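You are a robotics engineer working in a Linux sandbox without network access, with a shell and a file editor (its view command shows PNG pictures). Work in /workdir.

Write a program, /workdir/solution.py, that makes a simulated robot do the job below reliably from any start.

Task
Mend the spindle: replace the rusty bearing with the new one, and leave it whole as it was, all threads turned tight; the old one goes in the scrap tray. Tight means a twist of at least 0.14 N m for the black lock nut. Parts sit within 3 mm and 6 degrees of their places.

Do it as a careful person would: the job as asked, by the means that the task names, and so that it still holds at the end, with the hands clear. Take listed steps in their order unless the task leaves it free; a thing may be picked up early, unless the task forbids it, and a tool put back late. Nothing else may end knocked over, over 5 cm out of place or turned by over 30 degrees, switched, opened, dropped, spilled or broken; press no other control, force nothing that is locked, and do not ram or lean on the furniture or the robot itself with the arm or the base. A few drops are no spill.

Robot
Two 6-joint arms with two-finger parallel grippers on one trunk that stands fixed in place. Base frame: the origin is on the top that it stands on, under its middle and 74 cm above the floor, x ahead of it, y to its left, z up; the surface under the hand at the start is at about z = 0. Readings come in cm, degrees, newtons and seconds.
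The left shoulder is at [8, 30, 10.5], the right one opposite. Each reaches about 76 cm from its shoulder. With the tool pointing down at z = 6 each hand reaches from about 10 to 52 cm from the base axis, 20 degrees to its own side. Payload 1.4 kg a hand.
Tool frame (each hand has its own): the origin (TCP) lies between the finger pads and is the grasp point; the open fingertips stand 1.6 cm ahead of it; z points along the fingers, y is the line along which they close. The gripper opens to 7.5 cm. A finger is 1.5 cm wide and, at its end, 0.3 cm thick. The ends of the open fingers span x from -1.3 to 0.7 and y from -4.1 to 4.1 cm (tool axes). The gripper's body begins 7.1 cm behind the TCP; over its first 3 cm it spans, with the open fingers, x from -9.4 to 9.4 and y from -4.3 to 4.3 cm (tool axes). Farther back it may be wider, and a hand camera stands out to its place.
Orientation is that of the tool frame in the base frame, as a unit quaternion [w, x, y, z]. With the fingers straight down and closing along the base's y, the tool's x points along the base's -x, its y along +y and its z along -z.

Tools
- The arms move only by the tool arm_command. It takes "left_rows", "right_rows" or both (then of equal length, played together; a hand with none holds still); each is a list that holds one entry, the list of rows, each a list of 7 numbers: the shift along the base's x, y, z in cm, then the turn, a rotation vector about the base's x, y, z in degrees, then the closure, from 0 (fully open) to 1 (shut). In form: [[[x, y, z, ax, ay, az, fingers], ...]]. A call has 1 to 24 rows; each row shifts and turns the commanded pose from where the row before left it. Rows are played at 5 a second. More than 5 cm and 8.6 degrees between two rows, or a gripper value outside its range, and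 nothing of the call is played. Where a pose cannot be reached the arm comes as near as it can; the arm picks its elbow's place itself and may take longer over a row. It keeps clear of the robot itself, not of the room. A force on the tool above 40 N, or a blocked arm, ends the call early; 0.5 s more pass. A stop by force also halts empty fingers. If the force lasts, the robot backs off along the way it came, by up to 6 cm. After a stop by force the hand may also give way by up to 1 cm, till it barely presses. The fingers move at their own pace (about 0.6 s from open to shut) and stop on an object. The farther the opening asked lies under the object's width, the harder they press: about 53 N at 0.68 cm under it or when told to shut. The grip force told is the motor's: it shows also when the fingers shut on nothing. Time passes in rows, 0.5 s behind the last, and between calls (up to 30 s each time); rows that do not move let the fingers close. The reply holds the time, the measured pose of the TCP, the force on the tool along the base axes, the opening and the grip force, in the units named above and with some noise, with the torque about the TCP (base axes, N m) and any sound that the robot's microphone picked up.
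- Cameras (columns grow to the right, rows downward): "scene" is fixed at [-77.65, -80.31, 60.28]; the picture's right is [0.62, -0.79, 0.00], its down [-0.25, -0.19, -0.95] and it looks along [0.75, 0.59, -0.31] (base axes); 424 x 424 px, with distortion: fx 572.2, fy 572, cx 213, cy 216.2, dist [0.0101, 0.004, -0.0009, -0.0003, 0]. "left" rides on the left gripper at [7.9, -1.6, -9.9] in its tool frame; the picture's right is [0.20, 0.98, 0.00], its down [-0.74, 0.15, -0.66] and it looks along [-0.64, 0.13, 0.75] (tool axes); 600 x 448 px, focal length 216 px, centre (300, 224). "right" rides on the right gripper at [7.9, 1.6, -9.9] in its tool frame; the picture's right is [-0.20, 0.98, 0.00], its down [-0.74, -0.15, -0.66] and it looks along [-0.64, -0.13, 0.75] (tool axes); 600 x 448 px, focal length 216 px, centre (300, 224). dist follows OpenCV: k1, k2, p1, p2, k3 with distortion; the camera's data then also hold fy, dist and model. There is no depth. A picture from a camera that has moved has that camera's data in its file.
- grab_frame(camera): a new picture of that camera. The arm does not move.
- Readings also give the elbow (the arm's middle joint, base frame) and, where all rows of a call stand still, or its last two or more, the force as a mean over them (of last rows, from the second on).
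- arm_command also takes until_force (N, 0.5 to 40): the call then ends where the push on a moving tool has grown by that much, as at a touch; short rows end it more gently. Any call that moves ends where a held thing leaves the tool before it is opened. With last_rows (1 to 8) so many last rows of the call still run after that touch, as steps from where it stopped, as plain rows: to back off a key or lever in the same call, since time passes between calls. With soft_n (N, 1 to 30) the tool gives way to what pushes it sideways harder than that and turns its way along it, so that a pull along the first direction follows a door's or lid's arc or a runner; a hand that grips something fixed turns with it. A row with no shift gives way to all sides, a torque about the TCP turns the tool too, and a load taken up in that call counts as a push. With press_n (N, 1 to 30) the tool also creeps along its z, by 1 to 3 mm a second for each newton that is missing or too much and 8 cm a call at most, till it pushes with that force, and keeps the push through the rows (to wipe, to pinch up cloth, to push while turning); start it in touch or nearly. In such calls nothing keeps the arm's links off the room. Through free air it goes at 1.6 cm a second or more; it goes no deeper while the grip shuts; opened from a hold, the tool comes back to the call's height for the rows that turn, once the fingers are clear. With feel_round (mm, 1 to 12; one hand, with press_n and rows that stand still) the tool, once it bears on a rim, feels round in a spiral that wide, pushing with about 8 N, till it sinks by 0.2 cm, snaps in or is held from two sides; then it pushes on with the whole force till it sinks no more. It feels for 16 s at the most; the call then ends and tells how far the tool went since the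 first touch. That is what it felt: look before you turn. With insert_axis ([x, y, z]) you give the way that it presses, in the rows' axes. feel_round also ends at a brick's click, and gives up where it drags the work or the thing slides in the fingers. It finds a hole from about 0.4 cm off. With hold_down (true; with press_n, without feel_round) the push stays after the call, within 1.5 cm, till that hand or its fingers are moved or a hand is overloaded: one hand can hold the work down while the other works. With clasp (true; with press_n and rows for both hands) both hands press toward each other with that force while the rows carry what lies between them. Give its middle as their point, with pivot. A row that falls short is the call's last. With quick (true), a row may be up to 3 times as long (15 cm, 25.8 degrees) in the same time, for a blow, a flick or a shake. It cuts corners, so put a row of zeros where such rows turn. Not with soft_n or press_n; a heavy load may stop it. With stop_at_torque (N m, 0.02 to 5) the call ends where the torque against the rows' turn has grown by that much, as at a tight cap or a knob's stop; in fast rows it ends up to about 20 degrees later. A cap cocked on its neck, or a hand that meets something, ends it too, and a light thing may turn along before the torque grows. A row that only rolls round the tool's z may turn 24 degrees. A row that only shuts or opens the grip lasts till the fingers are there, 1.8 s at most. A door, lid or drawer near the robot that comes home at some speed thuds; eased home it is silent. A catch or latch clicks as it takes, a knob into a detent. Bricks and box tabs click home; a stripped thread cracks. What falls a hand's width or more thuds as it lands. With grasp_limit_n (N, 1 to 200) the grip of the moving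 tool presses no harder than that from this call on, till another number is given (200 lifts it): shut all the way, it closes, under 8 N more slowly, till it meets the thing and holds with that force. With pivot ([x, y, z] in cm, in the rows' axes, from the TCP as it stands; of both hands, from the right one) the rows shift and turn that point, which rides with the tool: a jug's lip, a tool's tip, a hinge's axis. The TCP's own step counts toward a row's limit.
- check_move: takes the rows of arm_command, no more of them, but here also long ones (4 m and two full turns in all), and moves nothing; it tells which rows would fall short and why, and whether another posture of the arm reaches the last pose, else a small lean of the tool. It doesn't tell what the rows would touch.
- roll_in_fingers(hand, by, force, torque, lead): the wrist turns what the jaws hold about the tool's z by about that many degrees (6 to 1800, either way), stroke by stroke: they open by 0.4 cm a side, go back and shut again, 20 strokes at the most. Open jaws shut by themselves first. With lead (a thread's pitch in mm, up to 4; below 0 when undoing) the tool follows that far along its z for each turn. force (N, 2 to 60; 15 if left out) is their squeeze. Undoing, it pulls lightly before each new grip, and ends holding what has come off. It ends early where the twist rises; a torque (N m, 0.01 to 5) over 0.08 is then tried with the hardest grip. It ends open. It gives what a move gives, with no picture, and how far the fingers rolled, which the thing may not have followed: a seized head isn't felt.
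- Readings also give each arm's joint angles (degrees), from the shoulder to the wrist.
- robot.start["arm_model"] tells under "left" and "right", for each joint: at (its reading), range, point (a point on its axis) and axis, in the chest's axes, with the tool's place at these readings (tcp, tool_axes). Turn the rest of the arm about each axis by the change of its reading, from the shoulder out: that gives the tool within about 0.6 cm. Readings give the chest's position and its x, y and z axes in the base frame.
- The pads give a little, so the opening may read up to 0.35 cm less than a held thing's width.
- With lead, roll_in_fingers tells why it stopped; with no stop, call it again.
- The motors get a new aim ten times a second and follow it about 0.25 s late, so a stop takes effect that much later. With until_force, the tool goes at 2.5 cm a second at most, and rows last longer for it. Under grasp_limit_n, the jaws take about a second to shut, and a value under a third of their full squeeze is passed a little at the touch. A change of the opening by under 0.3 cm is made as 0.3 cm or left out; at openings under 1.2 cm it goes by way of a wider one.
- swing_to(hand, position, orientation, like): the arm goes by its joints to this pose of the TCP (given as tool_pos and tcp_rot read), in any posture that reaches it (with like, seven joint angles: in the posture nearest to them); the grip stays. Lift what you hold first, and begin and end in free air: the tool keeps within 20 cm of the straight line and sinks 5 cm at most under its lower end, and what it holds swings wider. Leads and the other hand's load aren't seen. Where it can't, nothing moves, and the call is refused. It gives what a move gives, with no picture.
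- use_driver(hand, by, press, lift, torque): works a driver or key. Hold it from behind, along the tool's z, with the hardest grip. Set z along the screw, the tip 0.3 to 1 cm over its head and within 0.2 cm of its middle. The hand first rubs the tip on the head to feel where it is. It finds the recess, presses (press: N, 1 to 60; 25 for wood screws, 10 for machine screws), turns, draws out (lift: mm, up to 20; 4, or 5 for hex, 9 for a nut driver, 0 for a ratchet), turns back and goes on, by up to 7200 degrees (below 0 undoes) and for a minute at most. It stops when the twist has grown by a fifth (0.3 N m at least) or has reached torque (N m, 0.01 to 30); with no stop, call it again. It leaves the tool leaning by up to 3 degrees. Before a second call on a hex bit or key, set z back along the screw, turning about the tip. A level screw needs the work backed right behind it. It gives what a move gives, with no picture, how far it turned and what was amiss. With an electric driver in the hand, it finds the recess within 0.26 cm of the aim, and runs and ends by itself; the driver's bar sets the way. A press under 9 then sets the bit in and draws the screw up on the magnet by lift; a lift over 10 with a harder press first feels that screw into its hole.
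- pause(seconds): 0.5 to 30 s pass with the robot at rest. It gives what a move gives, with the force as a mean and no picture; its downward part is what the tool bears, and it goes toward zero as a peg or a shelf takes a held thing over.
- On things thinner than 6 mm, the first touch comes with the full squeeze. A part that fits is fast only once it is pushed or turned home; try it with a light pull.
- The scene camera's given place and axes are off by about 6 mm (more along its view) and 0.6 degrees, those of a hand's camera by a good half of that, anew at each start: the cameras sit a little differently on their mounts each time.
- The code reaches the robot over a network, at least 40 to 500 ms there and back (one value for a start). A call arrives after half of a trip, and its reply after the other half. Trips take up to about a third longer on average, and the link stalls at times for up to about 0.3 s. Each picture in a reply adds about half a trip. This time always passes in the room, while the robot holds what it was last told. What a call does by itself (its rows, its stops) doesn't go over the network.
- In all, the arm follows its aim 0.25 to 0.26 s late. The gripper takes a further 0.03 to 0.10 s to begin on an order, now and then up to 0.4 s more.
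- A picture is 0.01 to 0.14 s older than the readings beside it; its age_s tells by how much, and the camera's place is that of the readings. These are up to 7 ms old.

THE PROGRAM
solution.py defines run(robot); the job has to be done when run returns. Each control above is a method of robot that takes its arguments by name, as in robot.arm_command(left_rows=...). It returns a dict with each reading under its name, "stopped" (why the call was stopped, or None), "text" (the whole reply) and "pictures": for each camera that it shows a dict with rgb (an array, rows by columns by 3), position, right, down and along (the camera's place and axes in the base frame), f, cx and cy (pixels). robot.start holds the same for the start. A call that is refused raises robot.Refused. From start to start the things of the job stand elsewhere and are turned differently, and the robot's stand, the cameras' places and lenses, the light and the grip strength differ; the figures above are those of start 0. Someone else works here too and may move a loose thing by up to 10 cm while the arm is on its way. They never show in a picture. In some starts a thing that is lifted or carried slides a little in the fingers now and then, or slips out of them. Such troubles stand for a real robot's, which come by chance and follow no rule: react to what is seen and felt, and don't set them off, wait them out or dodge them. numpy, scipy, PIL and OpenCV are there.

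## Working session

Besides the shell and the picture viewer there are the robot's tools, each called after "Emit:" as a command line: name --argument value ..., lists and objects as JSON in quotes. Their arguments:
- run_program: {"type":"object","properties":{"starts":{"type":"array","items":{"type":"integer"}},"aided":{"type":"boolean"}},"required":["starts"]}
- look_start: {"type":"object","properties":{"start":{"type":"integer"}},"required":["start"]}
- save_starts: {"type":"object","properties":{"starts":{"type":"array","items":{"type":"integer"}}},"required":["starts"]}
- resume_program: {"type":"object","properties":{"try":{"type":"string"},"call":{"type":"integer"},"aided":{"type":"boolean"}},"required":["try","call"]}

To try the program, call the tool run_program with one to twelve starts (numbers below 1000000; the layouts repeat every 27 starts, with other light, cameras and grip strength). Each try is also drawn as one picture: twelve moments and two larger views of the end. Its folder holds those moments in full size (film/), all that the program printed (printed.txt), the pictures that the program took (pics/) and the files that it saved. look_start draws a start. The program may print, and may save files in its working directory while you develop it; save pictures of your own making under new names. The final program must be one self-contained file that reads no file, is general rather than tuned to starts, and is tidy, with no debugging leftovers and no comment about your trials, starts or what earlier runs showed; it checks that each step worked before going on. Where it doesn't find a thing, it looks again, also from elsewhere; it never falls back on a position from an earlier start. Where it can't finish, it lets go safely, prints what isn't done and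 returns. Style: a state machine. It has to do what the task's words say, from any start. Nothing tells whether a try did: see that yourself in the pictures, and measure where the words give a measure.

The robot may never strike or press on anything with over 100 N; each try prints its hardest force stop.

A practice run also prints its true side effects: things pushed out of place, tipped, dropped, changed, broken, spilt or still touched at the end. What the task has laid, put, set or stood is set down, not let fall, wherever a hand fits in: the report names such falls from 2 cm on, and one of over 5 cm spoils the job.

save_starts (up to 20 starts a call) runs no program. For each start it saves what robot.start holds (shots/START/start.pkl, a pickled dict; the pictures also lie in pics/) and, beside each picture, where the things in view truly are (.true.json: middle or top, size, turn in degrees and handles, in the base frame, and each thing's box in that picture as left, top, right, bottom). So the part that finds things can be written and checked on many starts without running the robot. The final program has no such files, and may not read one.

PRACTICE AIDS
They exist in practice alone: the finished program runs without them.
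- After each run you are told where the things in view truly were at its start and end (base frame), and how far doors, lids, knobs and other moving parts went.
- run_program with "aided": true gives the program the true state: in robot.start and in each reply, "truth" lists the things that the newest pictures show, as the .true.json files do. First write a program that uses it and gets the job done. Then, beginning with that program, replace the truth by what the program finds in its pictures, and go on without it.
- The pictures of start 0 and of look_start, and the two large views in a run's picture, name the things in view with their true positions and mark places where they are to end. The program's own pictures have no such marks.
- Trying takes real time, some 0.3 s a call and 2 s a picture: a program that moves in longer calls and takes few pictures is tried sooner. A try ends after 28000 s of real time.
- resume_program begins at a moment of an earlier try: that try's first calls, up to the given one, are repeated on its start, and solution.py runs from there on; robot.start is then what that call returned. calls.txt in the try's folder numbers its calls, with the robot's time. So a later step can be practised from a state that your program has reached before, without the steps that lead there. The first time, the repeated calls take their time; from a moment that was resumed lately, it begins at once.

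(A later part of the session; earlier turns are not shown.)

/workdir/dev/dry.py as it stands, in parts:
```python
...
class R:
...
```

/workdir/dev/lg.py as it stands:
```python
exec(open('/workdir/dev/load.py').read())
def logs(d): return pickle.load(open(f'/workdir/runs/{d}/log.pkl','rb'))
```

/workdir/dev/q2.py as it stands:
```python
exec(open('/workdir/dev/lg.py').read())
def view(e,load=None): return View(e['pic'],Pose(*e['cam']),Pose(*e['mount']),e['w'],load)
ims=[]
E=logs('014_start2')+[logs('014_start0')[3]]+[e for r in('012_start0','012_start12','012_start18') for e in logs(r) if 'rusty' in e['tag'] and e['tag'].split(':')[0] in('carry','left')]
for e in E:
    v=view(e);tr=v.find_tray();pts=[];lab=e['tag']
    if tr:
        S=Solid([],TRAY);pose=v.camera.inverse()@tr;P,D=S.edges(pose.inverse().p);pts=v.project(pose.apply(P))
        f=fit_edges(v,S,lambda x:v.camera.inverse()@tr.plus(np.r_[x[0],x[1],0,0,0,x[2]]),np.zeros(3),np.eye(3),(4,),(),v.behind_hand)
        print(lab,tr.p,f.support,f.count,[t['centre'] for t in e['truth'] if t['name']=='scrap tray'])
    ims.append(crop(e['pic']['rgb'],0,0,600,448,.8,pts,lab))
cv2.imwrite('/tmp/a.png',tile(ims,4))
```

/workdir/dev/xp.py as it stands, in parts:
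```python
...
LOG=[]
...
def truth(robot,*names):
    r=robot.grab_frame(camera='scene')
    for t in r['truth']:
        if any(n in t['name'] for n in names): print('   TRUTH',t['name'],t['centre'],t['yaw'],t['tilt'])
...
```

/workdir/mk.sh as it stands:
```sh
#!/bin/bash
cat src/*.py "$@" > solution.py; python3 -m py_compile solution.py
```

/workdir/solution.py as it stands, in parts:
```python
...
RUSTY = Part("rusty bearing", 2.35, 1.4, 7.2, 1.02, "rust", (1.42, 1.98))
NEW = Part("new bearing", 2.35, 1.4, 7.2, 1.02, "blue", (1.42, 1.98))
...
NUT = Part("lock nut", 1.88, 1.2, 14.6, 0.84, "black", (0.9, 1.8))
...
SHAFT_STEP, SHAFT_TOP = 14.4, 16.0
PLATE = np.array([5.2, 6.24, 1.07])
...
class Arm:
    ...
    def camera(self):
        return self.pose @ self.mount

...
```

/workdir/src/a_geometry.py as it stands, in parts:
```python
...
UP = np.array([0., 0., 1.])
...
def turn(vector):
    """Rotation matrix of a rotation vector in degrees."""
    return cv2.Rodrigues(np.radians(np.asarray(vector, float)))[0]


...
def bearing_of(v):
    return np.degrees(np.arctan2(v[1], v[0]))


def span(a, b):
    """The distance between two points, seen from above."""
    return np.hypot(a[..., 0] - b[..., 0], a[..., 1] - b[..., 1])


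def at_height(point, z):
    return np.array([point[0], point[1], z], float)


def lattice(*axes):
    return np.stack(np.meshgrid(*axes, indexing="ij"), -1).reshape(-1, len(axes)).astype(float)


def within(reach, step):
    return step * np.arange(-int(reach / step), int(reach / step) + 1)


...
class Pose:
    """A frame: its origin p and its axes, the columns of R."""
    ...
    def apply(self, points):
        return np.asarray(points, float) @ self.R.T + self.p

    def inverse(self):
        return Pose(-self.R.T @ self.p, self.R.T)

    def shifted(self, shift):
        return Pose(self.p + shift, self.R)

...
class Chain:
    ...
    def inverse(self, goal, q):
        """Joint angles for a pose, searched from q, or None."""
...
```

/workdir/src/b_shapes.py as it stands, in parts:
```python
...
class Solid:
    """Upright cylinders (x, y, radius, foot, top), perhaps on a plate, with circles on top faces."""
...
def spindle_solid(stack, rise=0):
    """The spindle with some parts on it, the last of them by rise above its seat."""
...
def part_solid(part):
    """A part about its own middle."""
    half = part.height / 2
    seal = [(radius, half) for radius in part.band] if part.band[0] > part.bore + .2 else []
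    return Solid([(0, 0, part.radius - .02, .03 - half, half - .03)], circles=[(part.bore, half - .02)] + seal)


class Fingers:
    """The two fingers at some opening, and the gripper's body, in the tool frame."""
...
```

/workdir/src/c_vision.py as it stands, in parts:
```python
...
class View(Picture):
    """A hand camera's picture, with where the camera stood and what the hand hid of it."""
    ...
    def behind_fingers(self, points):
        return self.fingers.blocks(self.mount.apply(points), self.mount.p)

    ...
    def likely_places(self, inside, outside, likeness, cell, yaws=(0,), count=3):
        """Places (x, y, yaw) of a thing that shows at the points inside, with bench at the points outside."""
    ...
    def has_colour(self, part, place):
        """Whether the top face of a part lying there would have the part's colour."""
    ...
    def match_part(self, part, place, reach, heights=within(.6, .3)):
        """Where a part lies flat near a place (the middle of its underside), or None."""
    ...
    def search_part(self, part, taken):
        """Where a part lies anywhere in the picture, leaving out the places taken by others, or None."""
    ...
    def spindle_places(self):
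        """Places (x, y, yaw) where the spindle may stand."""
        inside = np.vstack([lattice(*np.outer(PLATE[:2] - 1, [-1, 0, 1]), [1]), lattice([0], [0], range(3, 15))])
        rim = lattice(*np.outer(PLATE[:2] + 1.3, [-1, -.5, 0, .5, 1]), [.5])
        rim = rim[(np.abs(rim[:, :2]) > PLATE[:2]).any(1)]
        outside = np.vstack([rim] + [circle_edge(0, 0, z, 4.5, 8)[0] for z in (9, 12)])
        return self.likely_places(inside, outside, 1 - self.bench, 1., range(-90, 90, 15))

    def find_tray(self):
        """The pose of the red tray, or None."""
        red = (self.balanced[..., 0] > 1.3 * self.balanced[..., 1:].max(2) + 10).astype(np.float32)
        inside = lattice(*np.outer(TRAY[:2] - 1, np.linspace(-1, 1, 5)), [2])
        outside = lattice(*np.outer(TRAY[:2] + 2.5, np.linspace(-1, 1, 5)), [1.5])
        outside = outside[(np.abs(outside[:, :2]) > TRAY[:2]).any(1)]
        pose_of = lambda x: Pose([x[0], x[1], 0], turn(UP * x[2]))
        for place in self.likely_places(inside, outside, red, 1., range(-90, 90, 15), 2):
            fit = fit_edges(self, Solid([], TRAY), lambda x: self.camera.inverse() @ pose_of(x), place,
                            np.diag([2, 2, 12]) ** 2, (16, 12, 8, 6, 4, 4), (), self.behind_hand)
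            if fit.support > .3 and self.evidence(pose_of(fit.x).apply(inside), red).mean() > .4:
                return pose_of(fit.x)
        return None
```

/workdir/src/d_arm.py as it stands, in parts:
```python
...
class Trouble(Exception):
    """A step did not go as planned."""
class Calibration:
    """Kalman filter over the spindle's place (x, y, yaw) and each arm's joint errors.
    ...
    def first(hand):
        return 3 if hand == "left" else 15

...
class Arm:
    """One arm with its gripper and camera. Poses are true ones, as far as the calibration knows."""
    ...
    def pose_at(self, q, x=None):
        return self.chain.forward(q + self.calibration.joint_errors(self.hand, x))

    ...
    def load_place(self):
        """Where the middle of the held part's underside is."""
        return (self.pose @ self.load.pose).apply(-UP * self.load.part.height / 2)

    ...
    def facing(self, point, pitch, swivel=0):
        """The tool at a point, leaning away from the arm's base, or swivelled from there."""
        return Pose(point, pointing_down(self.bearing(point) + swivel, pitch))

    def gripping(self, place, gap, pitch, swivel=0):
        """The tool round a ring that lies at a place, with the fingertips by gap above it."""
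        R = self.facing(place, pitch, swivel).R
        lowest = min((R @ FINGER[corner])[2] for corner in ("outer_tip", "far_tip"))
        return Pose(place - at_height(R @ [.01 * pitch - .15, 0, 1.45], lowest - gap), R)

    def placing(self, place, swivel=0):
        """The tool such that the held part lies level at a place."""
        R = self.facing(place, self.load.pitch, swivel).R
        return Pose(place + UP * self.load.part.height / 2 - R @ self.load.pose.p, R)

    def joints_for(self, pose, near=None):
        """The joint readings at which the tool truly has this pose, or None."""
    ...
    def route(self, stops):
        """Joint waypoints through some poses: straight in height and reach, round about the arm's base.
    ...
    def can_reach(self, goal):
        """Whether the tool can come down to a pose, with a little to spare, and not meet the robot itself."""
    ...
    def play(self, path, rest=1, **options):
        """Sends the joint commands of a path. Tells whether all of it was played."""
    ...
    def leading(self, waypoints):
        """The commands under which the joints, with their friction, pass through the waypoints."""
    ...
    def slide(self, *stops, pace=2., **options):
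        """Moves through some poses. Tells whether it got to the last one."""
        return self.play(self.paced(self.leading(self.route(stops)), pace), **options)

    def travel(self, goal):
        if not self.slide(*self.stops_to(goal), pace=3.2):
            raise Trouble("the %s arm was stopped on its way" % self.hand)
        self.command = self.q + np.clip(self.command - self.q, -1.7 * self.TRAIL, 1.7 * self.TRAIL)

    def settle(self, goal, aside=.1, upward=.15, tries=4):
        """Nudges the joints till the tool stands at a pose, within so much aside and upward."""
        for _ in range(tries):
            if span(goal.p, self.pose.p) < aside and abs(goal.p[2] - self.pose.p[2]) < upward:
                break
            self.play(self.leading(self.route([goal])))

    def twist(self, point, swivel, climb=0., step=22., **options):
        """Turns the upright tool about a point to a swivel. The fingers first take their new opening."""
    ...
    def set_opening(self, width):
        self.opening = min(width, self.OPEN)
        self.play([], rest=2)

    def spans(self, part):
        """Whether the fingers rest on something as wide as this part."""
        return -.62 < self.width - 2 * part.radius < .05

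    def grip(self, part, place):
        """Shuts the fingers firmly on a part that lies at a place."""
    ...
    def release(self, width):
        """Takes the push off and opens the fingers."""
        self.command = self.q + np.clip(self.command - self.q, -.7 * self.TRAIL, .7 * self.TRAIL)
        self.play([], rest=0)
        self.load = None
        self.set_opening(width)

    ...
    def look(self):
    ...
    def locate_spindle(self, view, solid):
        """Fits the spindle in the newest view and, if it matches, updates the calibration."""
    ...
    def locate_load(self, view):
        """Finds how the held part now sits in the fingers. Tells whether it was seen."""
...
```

View /tmp/a.png

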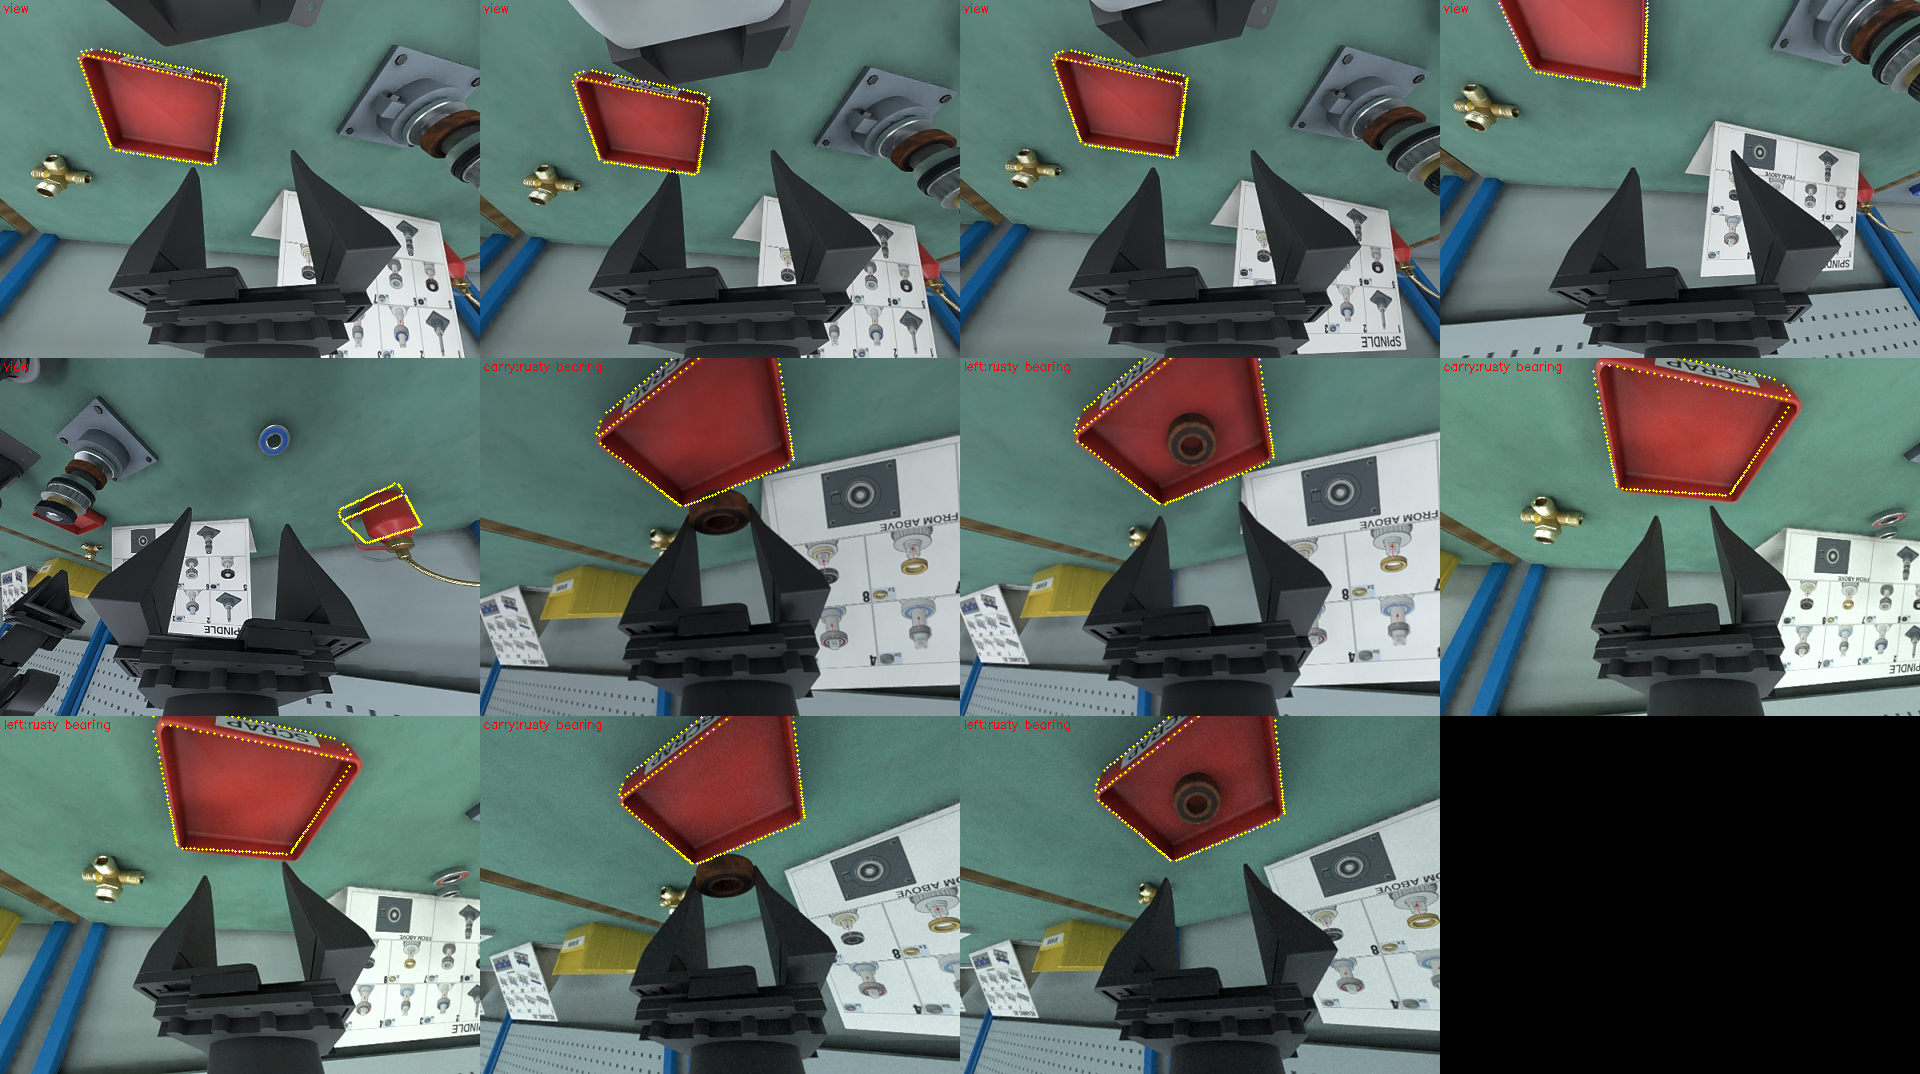

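```bash
cd /workdir; python3 - <<'E'
c=open('src/c_vision.py').read()
c=c.replace('''        pose_of = lambda x: Pose([x[0], x[1], 0], turn(UP * x[2]))
        for place in self.likely_places(inside, outside, red, 1., range(-90, 90, 15), 2):
            fit = fit_edges(self, Solid([], TRAY), lambda x: self.camera.inverse() @ pose_of(x), place,
                            np.diag([2, 2, 12]) ** 2, (16, 12, 8, 6, 4, 4), (), self.behind_hand)
            if fit.support > .3 and''','''        pose_of = lambda x: Pose([x[0], x[1], x[3]], turn(UP * x[2]))
        for place in self.likely_places(inside, outside, red, 1., range(-90, 90, 15), 2):
            fit = fit_edges(self, Solid([], TRAY), lambda x: self.camera.inverse() @ pose_of(x), np.r_[place, 0],
                            np.diag([2, 2, 12, .6]) ** 2, (16, 12, 8, 6, 4, 4), (), self.behind_hand)
            if fit.support > .55 and abs(fit.x[3]) < 1.8 and''')
open('src/c_vision.py','w').write(c)
E
cat > src/e_bench.py <<'E'


# ------------------------------------------------------------------------------------- bench

class Bench:
    """What is known of the bench: where it is bare, and where the tray and the loose parts lie."""

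    CELL = .5

    def __init__(self, calibration):
        xs, ys = np.arange(-15, 60, self.CELL), np.arange(-70, 70, self.CELL)
        self.calibration, self.cells = calibration, lattice(xs, ys, [0]).reshape(len(xs), len(ys), 3)
        self.bare = np.zeros(self.cells.shape[:2], bool)
        self.places, self.tray = {}, None

    def note(self, view):
        evidence = view.evidence(self.cells, view.bench)
        seen = (evidence != 0) & (span(self.cells, view.camera.p) < 1.7 * view.camera.p[2])
        self.bare = np.where(seen, evidence > -.2, self.bare)

    def is_bare(self, place, radius):
        return self.bare[span(self.cells, place) < radius].mean() > .97

    def spots(self, arm):
        """Places where this arm could lay a part down, the best first."""
        bare = cv2.medianBlur(self.bare.astype(np.uint8), 3)
        allowed = np.ones(bare.shape, bool)
        for part, place in self.places.items():
            bare[span(self.cells, place) < part.radius + 3] = 1
            allowed &= span(self.cells, place) > 7.7
        room = cv2.distanceTransform(bare, cv2.DIST_L2, 5) * self.CELL
        spindle, reach = self.calibration.spindle().p, arm.reach(self.cells)
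        allowed &= (room > 4.5) & (reach > 17) & (reach < 36) & (span(self.cells, spindle) > 14)
        spots, room, reach = self.cells[allowed], room[allowed], reach[allowed]
        bearings = bearing_of((spots - arm.chain.base).T)
        cost = (.35 * np.abs(bearings - arm.bearing(spindle)) + 1.2 * np.abs(reach - 25) + 8 * (24 - reach).clip(0)
                + 15 * (7.5 - room).clip(0))
        chosen = []
        for spot in spots[np.argsort(cost)][:3000]:
            if all(span(spot, other) > 2.5 for other in chosen):
                chosen.append(spot)
        return chosen[:12]

    def clearance(self, pose, width, spared=None):
        """How far, sideways, a gripper at this pose keeps from all known things but the spared part."""
        spindle = self.calibration.spindle()
        blocks = [(spindle, PLATE[:2], 0, 1.5), (spindle, 0, 3.4, 4.3), (spindle, 0, 2.5, SHAFT_TOP + .7)]
        blocks += [(Pose(place), 0, part.radius, part.height) for part, place in self.places.items() if part != spared]
        if self.tray:
            blocks += [(self.tray @ Pose(TRAY * way), TRAY[:2] * (1 - np.abs(way[:2])), .3, TRAY[2])
                       for way in ([1, 0, 0], [-1, 0, 0], [0, 1, 0], [0, -1, 0])]
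        skin, gaps = pose.apply(Fingers(width).skin()), [np.inf]
        for frame, half, radius, top in blocks:
            points = frame.inverse().apply(skin)
            outside = (np.abs(points[points[:, 2] < top + .3, :2]) - half).clip(0)
            gaps += list(np.linalg.norm(outside, axis=1) - radius)
        return min(gaps)
E
cat > src/f_job.py <<'E'


# --------------------------------------------------------------------------------------- job

class Job:
    """The state machine. Each state is a method that checks its own result and returns the next state."""

    PITCH = 25           # the tool's lean that keeps the gripper's body off the shaft
    SWEEP = 110          # half of one stroke on the nut
    PATIENCE = 6         # how often one step may fail

    def __init__(self, robot):
        self.calibration = Calibration()
        self.left, self.right = (Arm(robot, hand, self.calibration) for hand in ("left", "right"))
        self.arm, self.bench = self.left, Bench(self.calibration)
        self.stack, self.rise = [RUSTY] + MENDED[1:], 0.      # rise: of the top part, above its seat
        self.spindle_seen, self.calibrated, self.missing = False, set(), [NEW]
        self.nut_engaged, self.nut_turned, self.scrapped, self.tight = True, 0., False, False
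        self.failures = Counter()

    def run(self, state=None):
        state = state or self.retract
        while state:
            try:
                state = state()
            except (Trouble, self.arm.robot.Refused) as trouble:
                print("%s: %s" % (state.__name__, trouble))
                step = state.__name__, len(self.stack), self.scrapped
                self.failures[step] += 1
                hopeless = self.failures[step] >= self.PATIENCE or sum(self.failures.values()) > 6 * self.PATIENCE
                state = self.give_up if hopeless else self.recover

    # what the states share

    @property
    def spindle(self):
        return self.calibration.spindle().p

    def on_shaft(self, level):
        return self.spindle + UP * level

    def nearest_arms(self, place):
        return sorted((self.left, self.right), key=lambda arm: arm.reach(place))

    def next_part(self):
        """The part to be taken from the bench next, if any."""
        if RUSTY in self.stack or NUT in self.stack:
            return None
        return MENDED[len(self.stack)] if self.scrapped else RUSTY

    def overview(self, arm, bearing):
        return arm.facing(arm.point(17, bearing, 21), 18)

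    def rest(self, arm):
        arm.travel(self.overview(arm, 0))

    def use(self, arm):
        """Makes this the working arm, after the other has drawn back."""
        if arm is not self.arm:
            self.rest(self.arm)
            self.arm = arm
        return arm

    def sight_spindle(self):
        """Takes a picture and calibrates the working arm by the spindle in it."""
        for _ in range(2):
            view = self.arm.look()
            if self.arm.locate_spindle(view, spindle_solid(self.stack, self.rise)):
                return view
        raise Trouble("the spindle does not look as expected")

    def height_on_shaft(self, view, part, lowest):
        """Where a part is seen on the shaft (the middle of its underside), or None."""
        frame, shaft = view.camera.inverse(), Solid([(*self.spindle[:2], .85, 0, SHAFT_TOP)])
        hidden = lambda points: view.behind_fingers(points) | shaft.blocks(view.camera.apply(points), view.camera.p)
        best, found = .3, None
        for level in np.arange(lowest - .2, SHAFT_TOP + .2, .5):
            aside = within(.7 if level > SHAFT_TOP - .5 else .08, .08)
            places = self.on_shaft(level) + lattice(aside, aside, np.arange(0, .5, .05))
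            scores = view.rate(part_solid(part), frame, places + UP * part.height / 2, hidden)
            scores -= .1 * span(places, self.spindle)
            if scores.max() > best:
                best, found = scores.max(), places[scores.argmax()]
        return found

    def check_grip(self):
        arm = self.arm
        if not arm.spans(arm.load.part):
            raise Trouble("the %s has left the fingers" % arm.load.part.name)

    def plan(self, arm, options, width, spared=None):
        """The first of some (pose, ...) options that keeps clear of things and that the arm can reach."""
        rooms = [self.bench.clearance(option[0], width, spared) for option in options]
        for least, most in ((1.2, np.inf), (.4, 1.2)):
            for option, room in zip(options, rooms):
                if least <= room <= most and arm.can_reach(option[0]):
                    return option
        return None

    def swivels(self, arm):
        return [arm.side * swivel for swivel in (0, 20, 35, 50, -30, 70, -60, 95, -90)]

    def lay_down(self, place, swivel, width):
        """Lowers the held part till it bears at a place, lets go, and finds where it then lies."""
        arm, part = self.arm, self.arm.load.part
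        arm.slide(arm.placing(place + 1.5 * UP, swivel), until_force=15)
        arm.settle(arm.placing(place + 1.2 * UP, swivel), .3, .5, 2)
        for depth in (.5, .5, 1., 1.5):
            self.check_grip()
            arm.slide(arm.placing(place - depth * UP, swivel), pace=.4, until_force=9)
            height = arm.load_place[2] - place[2]
            if .25 - depth < height < .6:
                break
        if height > 1.2:
            raise Trouble("something is in the way of the " + part.name)
        laid = arm.load_place
        arm.release(width)
        self.missing.append(part)
        arm.slide(arm.pose.shifted(4.5 * UP))
        found = arm.look().match_part(part, laid, 1.5)
        if found is None:
            raise Trouble("the %s is not where it was laid" % part.name)
        self.missing.remove(part)
        return found

    # states

    def retract(self):
        """Draws both hands back from where they start."""
        for arm in (self.right, self.left):
            arm.opening = arm.OPEN
            if not arm.slide(self.overview(arm, 0), pace=3):
                raise Trouble("the %s arm was stopped on its way" % arm.hand)
        return self.decide

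    def decide(self):
        """Chooses the next step from where the parts are."""
        load, top = self.arm.load, self.stack[-1] if self.stack else None
        if not self.spindle_seen:
            return self.find_spindle
        if len(self.calibrated) < 2:
            return self.calibrate
        if load and load.part is RUSTY:
            return self.scrap
        if load:
            return self.put_on if load.part is self.next_part() and abs(load.pitch - self.PITCH) < 5 else self.park
        if not self.bench.tray:
            return self.find_tray
        if self.missing:
            return self.find_part
        if RUSTY in self.stack:
            return self.unscrew if self.nut_engaged else self.take_off
        if top and self.rise > (THREAD_LENGTH + .25 if top is NUT else .25):
            return self.take_off
        if top is not NUT:
            return self.pick
        return self.finish if self.tight else self.screw

    def find_spindle(self):
        for bearing, arm in product((65, 35, 90), (self.left, self.right)):
            self.use(arm).travel(self.overview(arm, -arm.side * bearing))
            view = arm.look()
            for place in view.spindle_places():
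                self.calibration.x[:3] = place
                if arm.locate_spindle(view, spindle_solid(self.stack)):
                    self.spindle_seen = True
                    return self.decide
        raise Trouble("the spindle was not found")

    def calibrate(self):
        """Looks at the spindle from several poses with one arm, and over that arm's side of the bench."""
        arm = self.use(self.arm if self.arm.hand not in self.calibrated else
                       self.left if self.arm is self.right else self.right)
        arm.travel(self.overview(arm, arm.bearing(self.spindle)))
        arm.locate_spindle(arm.look(), spindle_solid(self.stack))
        matched = 0
        for back, aside, z, pitch, swivel in ((4, 0, 21.5, 20, 0), (0, 2, 20.5, 25, -30), (2, -2, 20, 18, 35)):
            point = arm.point(arm.reach(self.spindle) - back, arm.bearing(self.spindle) + 2 * aside, z)
            arm.slide(arm.facing(point, pitch, swivel))
            matched += arm.locate_spindle(arm.look(), spindle_solid(self.stack))
        if matched < 2 or not arm.mount_known:
            raise Trouble("the %s arm could not be calibrated" % arm.hand)
        self.calibrated.add(arm.hand)
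        for bearing in (-55, -5, 45):
            arm.travel(self.overview(arm, arm.side * bearing))
            self.take_stock(arm.look())
        return self.decide

    def take_stock(self, view):
        """Notes the bare bench, the tray and the missing parts in a view from above."""
        self.bench.note(view)
        self.bench.tray = self.bench.tray or view.find_tray()
        for part in list(self.missing):
            place = view.search_part(part, self.bench.places.values())
            if place is not None:
                self.bench.places[part] = place
                self.missing.remove(part)

    def search(self, arms, found):
        """Looks over the bench, first from above, then toward the arms' feet, then far out, till found()."""
        def poses(arm):
            bearings = sorted(arm.side * np.arange(-90, 91, 45), key=lambda b: abs(b - arm.bearing(arm.pose.p)))
            yield [arm.facing(arm.point(17, b, 16), 4) for b in bearings]
            yield [arm.facing(arm.point(20, arm.side * b, 15), 0, arm.side * swivel)
                   for b, swivel in ((-10, -100), (-40, -100), (-50, 100), (0, 100))]
            yield [arm.facing(arm.point(21, b, 27), 35) for b in bearings]

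        for stage, arm in product(range(3), arms):
            for pose in list(poses(self.use(arm)))[stage]:
                if self.bench.clearance(pose, arm.OPEN) > 2:
                    arm.travel(pose)
                    self.take_stock(arm.look())
                    if found():
                        return True
        return False

    def find_tray(self):
        if not self.search([self.right, self.left], lambda: self.bench.tray):
            raise Trouble("the scrap tray was not found")
        return self.decide

    def find_part(self):
        """Looks for a missing part on the shaft and all over the bench."""
        arm, part = self.arm, self.missing[0]
        arm.opening = arm.OPEN
        if arm.pose.p[2] < 10:
            arm.travel(Pose(at_height(arm.pose.p, 10), arm.pose.R))
        view = arm.look()
        self.take_stock(view)
        if part in self.missing and not any(other.seat >= part.seat for other in self.stack):
            arm.travel(arm.gripping(self.on_shaft(SHAFT_TOP + 2.2), 0, self.PITCH))
            view = self.sight_spindle()
            floor = self.stack[-1].seat + self.stack[-1].height if self.stack else RUSTY.seat
            place = self.height_on_shaft(view, part, floor)
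            if place is not None and view.has_colour(part, place):
                self.missing.remove(part)
                self.stack.append(part)
                self.rise = place[2] - part.seat
                return self.decide
            self.take_stock(view)
        arms = sorted((self.left, self.right), key=lambda other: other is not arm)
        if part in self.missing and not self.search(arms, lambda: part not in self.missing):
            raise Trouble("the %s was not found" % part.name)
        return self.decide

    def reach_round_nut(self):
        """Brings the nearer hand upright round the nut."""
        arm = self.use(self.nearest_arms(self.spindle)[0])
        arm.opening = 2 * NUT.radius + 2
        arm.travel(arm.facing(self.on_shaft(arm.HIGH), 12))
        self.sight_spindle()
        arm.settle(arm.facing(self.on_shaft(arm.HIGH - .6), 8), .25, .5, 2)
        if not arm.slide(arm.facing(self.nut_grip(), 0), pace=1, until_force=15):
            raise Trouble("the fingers met something on their way round the nut")
        self.measure_nut()
        return arm

    def nut_grip(self):
        return self.on_shaft(NUT.seat + self.rise * .85 + 1.2)

    def measure_nut(self):
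        place = self.height_on_shaft(self.sight_spindle(), NUT, NUT.seat)
        if place is None:
            raise Trouble("the nut was not seen")
        self.rise = place[2] - NUT.seat

    def stroke(self, way, squeeze, step=13., press=0., **options):
        """One stroke on the nut, undoing (1) or doing up (-1). Returns its angle and whether it ran to its end."""
        arm = self.arm
        arm.twist(self.nut_grip(), -way * self.SWEEP)
        arm.settle(arm.facing(self.nut_grip(), 0, -way * self.SWEEP), .2, .3, 2)
        start, arm.opening = arm.swivel(), 2 * NUT.radius - squeeze
        ended = arm.twist(self.nut_grip(), way * self.SWEEP, way * .09 - press, step, **options)
        angle, gripped = abs(arm.swivel() - start), arm.spans(NUT)
        arm.opening = 2 * NUT.radius + 1.5
        if not gripped:
            raise Trouble("the fingers missed the nut")
        self.rise = np.clip(self.rise + way * angle / 360 * THREAD_PITCH, 0, THREAD_LENGTH)
        return angle, ended

    def leave_nut(self):
        arm = self.arm
        arm.opening = 2 * NUT.radius + 2
        arm.twist(self.nut_grip(), 0)
        arm.slide(arm.facing(self.on_shaft(arm.HIGH + .5), 14))

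    def unscrew(self):
        """Turns the nut off its thread; it stays lying on the shaft."""
        self.reach_round_nut()
        needed = max(360, (THREAD_LENGTH - self.rise) / THREAD_PITCH * 360 + 150)
        for count in range(18):
            needed -= self.stroke(1, 1. if count == 0 or self.failures else .5)[0]
            if count % 3 == 2 or needed < 0:
                self.measure_nut()
            if needed < 0 and self.rise > THREAD_LENGTH - .12:
                self.leave_nut()
                self.nut_engaged = False
                return self.decide
        raise Trouble("the nut does not come off")

    def take_off(self):
        """Lifts the top part off the shaft."""
        part = self.stack[-1]
        arm = self.use(self.nearest_arms(self.bench.tray.p)[0] if part is RUSTY else self.parking_arm())
        grasp = lambda place: arm.gripping(place, part.gap, self.PITCH)
        arm.opening = 2 * part.radius + 1.5
        arm.travel(grasp(self.on_shaft(max(SHAFT_TOP, part.seat + self.rise + part.height) + 1)))
        place = self.height_on_shaft(self.sight_spindle(), part, min(part.seat, part.seat + self.rise))
        if place is None:
            self.missing.append(self.stack.pop())
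            self.rise = 0.
            raise Trouble("the %s is not on the shaft" % part.name)
        balanced = place[2] > SHAFT_TOP - .2
        self.rise = place[2] - part.seat if abs(place[2] - part.seat - self.rise) > .3 else self.rise
        offset = at_height((place - self.spindle) * balanced, part.seat + self.rise)
        arm.slide(grasp(self.spindle + offset + (part.height + .5) * UP), pace=1.5, until_force=15)
        self.sight_spindle()
        arm.settle(grasp(self.spindle + offset + (part.height + .1) * UP), .2, .4, 2)
        goal = grasp(self.spindle + offset)
        arm.slide(goal, pace=.5, until_force=12)
        arm.settle(goal, .15, .12)
        if np.linalg.norm(goal.p - arm.pose.p) > .45:
            raise Trouble("the fingers did not get round the " + part.name)
        arm.grip(part, self.spindle + offset)
        for force in (14, 18, 22):
            arm.slide(arm.placing(self.on_shaft(SHAFT_TOP + 1.1)), pace=1, until_force=force)
            if arm.load_place[2] > SHAFT_TOP + .5 or not arm.spans(part):
                break
            if part is NUT and arm.load_place[2] < NUT.seat + self.rise + .4 and force > 15:
                arm.release(2 * part.radius + 1.5)
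                self.nut_engaged = RUSTY in self.stack
                raise Trouble("the nut is still on its thread")
        self.stack.pop()
        self.rise = 0.
        self.check_grip()
        if not arm.locate_load(arm.look()) or arm.load_place[2] < SHAFT_TOP + .2:
            raise Trouble("the %s did not come clear of the shaft" % part.name)
        return self.decide

    def parking_arm(self):
        """The arm on the side away from the tray."""
        return self.nearest_arms(self.bench.tray.p)[1]

    def park(self):
        """Lays the held part on a bare spot of the bench."""
        arm, part = self.arm, self.arm.load.part
        width = 2 * part.radius + 1.4
        for _ in range(4):
            options = [(arm.placing(spot, swivel), spot, swivel)
                       for spot in self.bench.spots(arm) for swivel in self.swivels(arm)[:3]]
            option = self.plan(arm, options, width)
            if option is None:
                arm.travel(self.overview(arm, arm.side * self.failures.total() * 20 % 80))
                self.bench.note(arm.look())
                raise Trouble("there is no room for the " + part.name)
            pose, spot, swivel = option
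            arm.travel(pose.shifted(8 * UP))
            self.check_grip()
            view = arm.look()
            arm.locate_load(view)
            self.bench.note(view)
            if self.bench.is_bare(spot, 4):
                self.bench.places[part] = self.lay_down(spot, swivel, width)
                return self.decide
        raise Trouble("no bare spot was found for the " + part.name)

    def scrap(self):
        """Lays the rusty bearing in the tray."""
        arm, width = self.arm, 2 * RUSTY.radius + .9
        for _ in range(4):
            if not self.bench.tray and not self.search([arm], lambda: self.bench.tray):
                raise Trouble("the scrap tray was not found")
            tray = self.bench.tray
            floor = sorted(lattice([-1, 0, 1], [-2.2, 0, 2.2], [TRAY_FLOOR]), key=np.linalg.norm)
            options = [(arm.placing(tray.apply(spot), swivel), spot, swivel)
                       for spot in floor for swivel in self.swivels(arm)]
            option = self.plan(arm, options, width)
            if option is None:
                raise Trouble("the scrap tray cannot be reached")
            pose, spot, swivel = option
            for height in (9, 4.5):
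                arm.travel(arm.placing(tray.apply(spot) + height * UP, swivel))
                self.check_grip()
                view = arm.look()
                arm.locate_load(view)
                self.bench.tray = view.find_tray()
                if not self.bench.tray or span(self.bench.tray.p, tray.p) > 1.5:
                    break
                tray = Pose(self.bench.tray.p, tray.R)
            else:
                place = self.lay_down(tray.apply(spot), swivel, width)
                self.scrapped = self.in_tray(place)
                if not self.scrapped:
                    self.bench.places[RUSTY] = place
                return self.decide
        raise Trouble("the scrap tray was not where it had been")

    def in_tray(self, place):
        return bool((np.abs(self.bench.tray.inverse().apply(place)[:2]) < TRAY[:2] - RUSTY.radius + .6).all())

    def plan_grasp(self, part):
        """An arm, a lean and a swivel for taking a part from the bench, at the working lean if it can be."""
        place, width = self.bench.places[part], 2 * part.radius + 1.8
        arms = self.nearest_arms(self.bench.tray.p if part is RUSTY else place)
        for arm in arms:
            if arm.reach(place) < 48:
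                self.use(arm).travel(self.overview(arm, arm.bearing(place))) if arm.reach(place) < 23 else self.use(arm)
                options = [(arm.gripping(place, part.gap, pitch, swivel), pitch, swivel)
                           for pitch in (self.PITCH, 12, 0, -12, -24) for swivel in self.swivels(arm)]
                option = self.plan(arm, options, width, part)
                if option:
                    return arm, option[1], option[2]
        raise Trouble("the %s cannot be reached" % part.name)

    def pick(self):
        """Takes the next part from the bench, looking for it again on the way down."""
        part = self.next_part()
        arm, pitch, swivel = self.plan_grasp(part)
        grasp = lambda height: arm.gripping(self.bench.places[part] + height * UP, part.gap, pitch, swivel)
        arm.opening = 2 * part.radius + 1.8
        for height, reach in ((7.5, 2.4), (3., 1.)):
            arm.travel(grasp(height))
            expected = self.bench.places.pop(part)
            found = arm.look().match_part(part, expected, reach)
            if found is None:
                self.missing.append(part)
                raise Trouble("the %s is not where it was" % part.name)
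            self.bench.places[part] = found
        arm.settle(grasp(part.height + .4), .2, .4, 3)
        arm.slide(grasp(0), pace=.5, until_force=12)
        arm.settle(grasp(0), .18, .12)
        if np.linalg.norm(grasp(0).p - arm.pose.p) > .5:
            raise Trouble("the fingers did not get round the " + part.name)
        arm.grip(part, self.bench.places[part])
        del self.bench.places[part]
        arm.slide(arm.pose.shifted(3 * UP))
        self.check_grip()
        if not arm.locate_load(arm.look()):
            raise Trouble("the %s was not seen in the fingers" % part.name)
        return self.decide

    def aim(self, level):
        """Looks at the shaft and the held part, and brings the part over the shaft at a level."""
        arm = self.arm
        self.check_grip()
        if not arm.locate_load(self.sight_spindle()):
            raise Trouble("the %s was not seen in the fingers" % arm.load.part.name)
        arm.settle(arm.placing(self.on_shaft(level)), .07, .15, 5)

    def feel_for_shaft(self, radius):
        """Bears down lightly and circles, so that the held part drops over what it rests on."""
        arm = self.arm
        below = self.on_shaft(arm.load_place[2] - .45)
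        spiral = [below + turn(UP * 45 * k) @ [radius * min(1, (k + 2) / 14), 0, 0] for k in range(21)]
        arm.play(arm.leading(arm.route([arm.placing(point) for point in spiral + [below]])))

    def put_on(self):
        """Slips the held part over the shaft and lets it go on its seat."""
        arm, part = self.arm, self.arm.load.part
        seat = part.seat + (THREAD_LENGTH if part is NUT else 0)
        arm.travel(arm.placing(self.on_shaft(SHAFT_TOP + 1.1)))
        self.aim(SHAFT_TOP + .55)
        self.aim(SHAFT_TOP + .25)
        if abs(arm.load.pitch - self.PITCH) > 5:
            return self.decide
        radius = .25
        for _ in range(7):
            arm.slide(arm.placing(self.on_shaft(max(seat - .3, min(arm.load_place[2], SHAFT_TOP) - 1.6))),
                      pace=.4, until_force=7)
            self.check_grip()
            if arm.load_place[2] < max(seat + .2, SHAFT_TOP - 1):
                break
            self.feel_for_shaft(radius)
            radius += .08
            if radius > .45 and arm.load_place[2] > SHAFT_TOP - .25:
                raise Trouble("the %s did not go over the shaft" % part.name)
        for force in (9, 12, 15, 18):
            if arm.load_place[2] < seat + .12:
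                break
            arm.slide(arm.placing(self.on_shaft(seat - .3)), pace=.5, until_force=force)
            self.check_grip()
            if arm.load_place[2] > seat + .5:
                self.feel_for_shaft(.2)
        if arm.load_place[2] > seat + 1.2:
            raise Trouble("the %s sticks on the shaft" % part.name)
        arm.release(2 * part.radius + 1.4)
        self.missing.append(part)
        arm.slide(arm.gripping(self.on_shaft(max(SHAFT_TOP, seat + part.height) + 1.2), 0, self.PITCH))
        view = arm.look()
        arm.locate_spindle(view, spindle_solid(self.stack + [part], seat - part.seat))
        place = self.height_on_shaft(view, part, part.seat)
        if place is None:
            raise Trouble("the %s is not on the shaft" % part.name)
        self.missing.remove(part)
        self.stack.append(part)
        self.rise = place[2] - part.seat
        if place[2] > seat + .25:
            raise Trouble("the %s is not on its seat" % part.name)
        self.rise = seat - part.seat
        return self.decide

    def screw(self):
        """Runs the nut down its thread."""
        self.reach_round_nut()
        for count in range(20):
            starting, near = self.rise > THREAD_LENGTH - .2, self.rise < .15
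            _, ended = self.stroke(-1, .5, 8 if near else 13, .3 * starting, stop_at_torque=.15)
            if not ended or near or count % 3 == 2:
                self.arm.release(self.arm.opening)
                self.measure_nut()
            if not ended and self.rise < .15:
                return self.tighten
        raise Trouble("the nut does not run down")

    def tighten(self):
        """Turns the nut on in small steps till the wrist, which gives like a spring, lags enough."""
        arm = self.arm
        arm.twist(self.nut_grip(), 70)
        arm.settle(arm.facing(self.nut_grip(), 0, 70), .12, .2)
        arm.set_opening(2 * NUT.radius - 1.1)
        if not arm.spans(NUT):
            raise Trouble("the fingers missed the nut")
        goal, lag = arm.swivel(), 0
        while lag < 2.8 and goal > -40:
            goal -= 3
            arm.play([arm.joints_for(arm.facing(self.nut_grip(), 0, goal), arm.q)])
            lag = abs(arm.command[5] - arm.q[5])
        arm.release(2 * NUT.radius + 2)
        self.measure_nut()
        self.leave_nut()
        if lag < 2.8 or self.rise > .2:
            raise Trouble("the nut is not tight")
        self.rise, self.tight = 0., True
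        return self.decide

    def recover(self):
        """Finds out whether the hand still holds its part, and lifts it clear."""
        arm = self.arm
        if arm.load and not arm.spans(arm.load.part):
            self.missing.append(arm.load.part)
            arm.load = None
        if not arm.load:
            arm.set_opening(max(arm.width + .8, arm.opening))
        at_spindle = span(arm.pose.p, self.spindle) < 5
        arm.slide(arm.pose.shifted(UP * max(0, arm.HIGH - arm.pose.p[2] if at_spindle else 5 - arm.pose.p[2])),
                  pace=1, until_force=25)
        return self.decide

    def finish(self):
        self.rest(self.arm)
        print("The spindle is mended and the rusty bearing is in the scrap tray.")

    def give_up(self):
        """Sets down what is held, draws the hands back and says what is left to do."""
        arm = self.arm
        for step in (self.park, self.lower_and_release, lambda: self.rest(arm)):
            try:
                if arm.load or step not in (self.park, self.lower_and_release):
                    step()
            except (Trouble, arm.robot.Refused) as trouble:
                print("give_up: %s" % trouble)
        undone = [] if self.scrapped else ["the rusty bearing is not in the scrap tray"]
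        undone += ["the %s is not on the spindle" % part.name for part in MENDED if part not in self.stack]
        print("Not done: " + "; ".join(undone + ["the lock nut has not been tightened"] * (not self.tight)) + ".")

    def lower_and_release(self):
        arm = self.arm
        arm.slide(arm.pose.shifted(-UP * (arm.load_place[2] + .5)), pace=.5, until_force=12)
        arm.release(2 * arm.load.part.radius + 1.4)


def run(robot):
    Job(robot).run()
E
cat > dev/h.py <<'E'

import pickle,builtins,time,zlib,traceback
np.set_printoptions(precision=2,suppress=True,linewidth=240)
_OUT=open('log.txt','w');LOG=[];G={}
def log(*a): builtins.print(*a,file=_OUT,flush=True)
def print(*a): log('!!!',*a);builtins.print(*a)
TN={'lock nut':'nut','thrust collar':'collar','toothed pulley':'pulley','flinger ring':'flinger','red bearing':'red bearing','spacer sleeve':'sleeve','rusty bearing':'rusty','new bearing':'new bearing'}
PARTS={p.name:p for p in MENDED+[RUSTY]}
class Counted:
    def __init__(s,r,n=0): s._r=r;s.n=n;s.start=r.start;s.Refused=r.Refused;s.last=r.start;s.truth={};s.pics=0
    def __getattr__(s,k):
        if k.startswith('_'): raise AttributeError(k)
        def call(**g):
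            s.n+=1;r=getattr(s._r,k)(**g)
            if k=='grab_frame':
                s.pics+=1;s.frame=r
                for t in r.get('truth') or []:
                    if 'centre' in t: s.truth[t['name']]=t
                if s.pics==1: log('frame keys',list(r))
            elif k!='check_move':
                s.last=r
                x=[l for l in r['text'].split('\n') if any(w in l for w in('reach','sound','heard','hears'))]
                if r['stopped'] or x: log('      STOP',s.n,r['stopped'],x)
            return r
        return call
def checkpoint(robot,job):
    class P(pickle.Pickler):
        def persistent_id(s,o):
            if isinstance(o,Counted): return 'robot'
            if isinstance(o,Part): return 'P:'+o.name
            if isinstance(o,type) and globals().get(o.__name__) is o and o.__module__ not in('scipy.spatial._qhull','scipy.spatial.transform._rotation','collections'): return o.__name__
    cells=job.bench.cells;job.bench.cells=None
    with open('ck_%d.pkl'%robot.n,'wb') as f: P(f).dump(job)
    job.bench.cells=cells
def restore(robot,path):
    class U(pickle.Unpickler):
        def persistent_load(s,k): return robot if k=='robot' else PARTS[k[2:]] if k.startswith('P:') else globals()[k]
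    robot.n=int(path.split('ck_')[1][:-4]);job=U(open(path,'rb')).load();job.bench.cells=Bench(None).cells
    return job
def wrap(cls,name,after=None,before=None):
    f=getattr(cls,name)
    def g(s,*a,**k):
        if before: before(s,*a,**k)
        r=f(s,*a,**k)
        if after: after(s,r,*a,**k)
        return r
    g.__name__=name;setattr(cls,name,g)
def where(a):
    S=a.calibration.spindle().p;r=a.robot.last;h=a.hand
    p=a.load_place if a.load else a.pose.p;near=span(p,S)<5
    return '%s%s %s lag %s F %s w %.2f/%.0f'%('load' if a.load else 'tcp','-S' if near else '',p-S*near,a.pose_at(a.command).p-a.pose.p,np.array(r[h+'_wrist_force']),a.width,r[h+'_finger_force'])
def true(robot,part):
    for t in robot.frame.get('truth') or []:
        if TN[part.name] in t['name'] and 'centre' in t: return 'true %s tilt %s'%(np.array(t['centre'])-UP*part.height/2,t['tilt'])
    return ''
def state_in(j):
    r=j.arm.robot;log('==',sys._getframe(1).f_locals['name'],'call',r.n,'t',r.last['t'],j.arm.hand,[p.name.split()[0] for p in j.stack],'rise %.2f'%j.rise,'load',j.arm.load and j.arm.load.part.name,'cpu %.0f'%time.process_time())
import sys
for n in 'retract find_spindle calibrate find_tray find_part unscrew take_off park scrap pick put_on screw tighten recover finish give_up'.split():
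    def mk(n): return lambda j:log('==',n,'call',j.arm.robot.n,'t',j.arm.robot.last['t'],j.arm.hand,[p.name.split()[0] for p in j.stack],'rise %.2f'%j.rise,'load',j.arm.load and j.arm.load.part.name,'cpu %.0f'%time.process_time()) or G.update(state=n)
    wrap(Job,n,before=mk(n))
wrap(Job,'decide',before=lambda j:checkpoint(j.arm.robot,j))
def looked(a,v):
    r=a.robot;d=dict(r.frame['pictures'][a.hand]);d['rgb']=cv2.imencode('.png',np.ascontiguousarray(d['rgb']))[1]
    j=G['job'];LOG.append(dict(n=r.n,state=G.get('state'),hand=a.hand,pic=d,truth=r.frame.get('truth'),view=v,w=a.width,q=a.q.copy(),stack=[p.name for p in j.stack],rise=j.rise))
    flush(1)
def flush(keep):
    while len(LOG)>keep:
        e=LOG.pop(0);v=e.pop('view');e.update(cam=(v.camera.p,v.camera.R),mount=(v.mount.p,v.mount.R),load=v.load and (v.load.part.name,v.load.pose.p,v.load.pose.R),x=getattr(v,'x',None) if getattr(v,'x',None) is not None else G['job'].calibration.x.copy())
        with open('views.pkl','ab') as f: pickle.dump(e,f)
wrap(Arm,'look',looked)
_fit=fit_edges
def fit_edges(*a,**k): G['fit']=_fit(*a,**k);return G['fit']
_rate=View.rate
def rate(s,*a,**k): r=_rate(s,*a,**k);G['rate']=max(G.get('rate',0),r.max());return r
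View.rate=rate
def sc(): return 'rate %.2f'%G.pop('rate',0)
def ft(): return 'sup %.2f/%d'%(G['fit'].support,G['fit'].count)
def spindled(a,r,v,s): v.x=a.calibration.x.copy();log('   spindle',a.robot.n,r,ft(),G['fit'].x,'S',a.calibration.x[:3])
wrap(Arm,'locate_spindle',spindled)
wrap(Arm,'locate_load',lambda a,r,v:log('   held',a.robot.n,r,sc(),ft(),G['fit'].x,'p',a.load.pose.p,'pitch %.1f'%a.load.pitch,where(a),true(a.robot,a.load.part)))
wrap(View,'match_part',lambda v,r,p,pl,reach,*a:(r is not None or not a) and log('   match',G['job'].arm.robot.n,p.name,r,'from',pl,sc(),ft(),true(G['job'].arm.robot,p)),lambda *a:G.pop('rate',0))
wrap(View,'find_tray',lambda v,r:r and log('   tray',r.p,'%.0f'%bearing_of(r.R[:,0]),ft(),G['job'].arm.robot.truth.get('scrap tray',{}).get('centre')))
wrap(Job,'height_on_shaft',lambda j,r,v,p,l:log('   shaft',j.arm.robot.n,p.name,None if r is None else r-j.spindle,sc(),true(j.arm.robot,p)))
wrap(Job,'plan',lambda j,r,a,o,*x:log('   plan',r and r[1:],'call',a.robot.n))
wrap(Job,'stroke',lambda j,r,*a,**k:log('   stroke','%.0f'%r[0],r[1],'rise %.2f'%j.rise,where(j.arm),'Tz',j.arm.robot.last[j.arm.hand+'_ft_torque'][2]))
wrap(Job,'feel_for_shaft',lambda j,r,x:log('   feel %.2f'%x,where(j.arm)))
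wrap(Arm,'slide',lambda a,r,*s,**k:('until_force' in k or not r) and log('   slide',a.robot.n,r,k.get('until_force'),'miss',a.pose.p-s[-1].p,where(a)))
wrap(Arm,'settle',lambda a,r,g,*x:log('   settle',a.robot.n,a.robot.n-G['n0'],'miss',a.pose.p-g.p),lambda a,*x:G.update(n0=a.robot.n))
wrap(Arm,'grip',lambda a,r,p,pl:log('   grip',p.name,'dw %.2f'%(a.width-2*p.radius),a.load.pose.p,'pitch %.1f'%a.load.pitch))
wrap(Arm,'release',before=lambda a,w:log('   release',where(a),'lag6 %.1f'%(a.command[5]-a.q[5]),'Tz',a.robot.last[a.hand+'_ft_torque'][2]))
wrap(Arm,'calibrate_mount',lambda a,r,p:log('   mount',a.hand,a.mount_known))
RESUME=None
def run(robot):
    robot=Counted(robot)
    try:
        G['job']=job=restore(robot,RESUME) if RESUME else Job(robot)
        job.run(job.decide if RESUME else None)
    except Exception: log(traceback.format_exc());raise
    finally:
        flush(0);log('END call',robot.n,'t',robot.last['t'],'pics',robot.pics,'cpu %.0f'%time.process_time())
E
export OMP_NUM_THREADS=1 OPENBLAS_NUM_THREADS=1; python3 dev/q2.py; python3 --version; ./mk.sh dev/h.py; cat dev/dry.py
```

```text
view [ 20.41 -34.93   0.2 ] 0.9559748427672956 159 [[21.0, -35.0, 1.5]]
view [ 20.42 -35.05   0.13] 0.8790322580645161 124 [[21.0, -35.0, 1.5]]
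view [ 20.48 -34.98   0.26] 0.9433962264150944 159 [[21.0, -35.0, 1.5]]
view [ 20.44 -34.38   0.16] 0.9797979797979798 99 [[21.0, -35.0, 1.5]]
carry:rusty bearing [ 21.11 -35.63   0.42] 0.7475728155339806 103 [[21.0, -35.0, 1.5]]
left:rusty bearing [ 21.06 -35.63   0.35] 0.9207920792079208 101 [[21.0, -35.0, 1.5]]
carry:rusty bearing [ 21.45 -23.76   1.32] 0.6727272727272727 110 [[21.0, -25.0, 1.5]]
left:rusty bearing [ 21.44 -23.72   1.29] 0.6818181818181818 110 [[21.0, -25.0, 1.5]]
carry:rusty bearing [ 21.22 -35.19   0.31] 0.8490566037735849 106 [[21.0, -35.0, 1.5]]
left:rusty bearing [ 21.18 -35.21   0.29] 0.9611650485436893 103 [[21.0, -35.0, 1.5]]
Python 3.13.15
import pickle,sys,runpy,numpy as np
class R:
    start=pickle.load(open(f'shots/{sys.argv[1]}/start.pkl','rb'))
    def arm_command(s,**k): return s.start
    def grab_frame(s,**k): return s.start
    def __getattr__(s,n): return lambda **k:s.start
import io,contextlib
with contextlib.redirect_stdout(io.StringIO()):
    runpy.run_path('solution.py')['run'](R())
print('dry ok')
```

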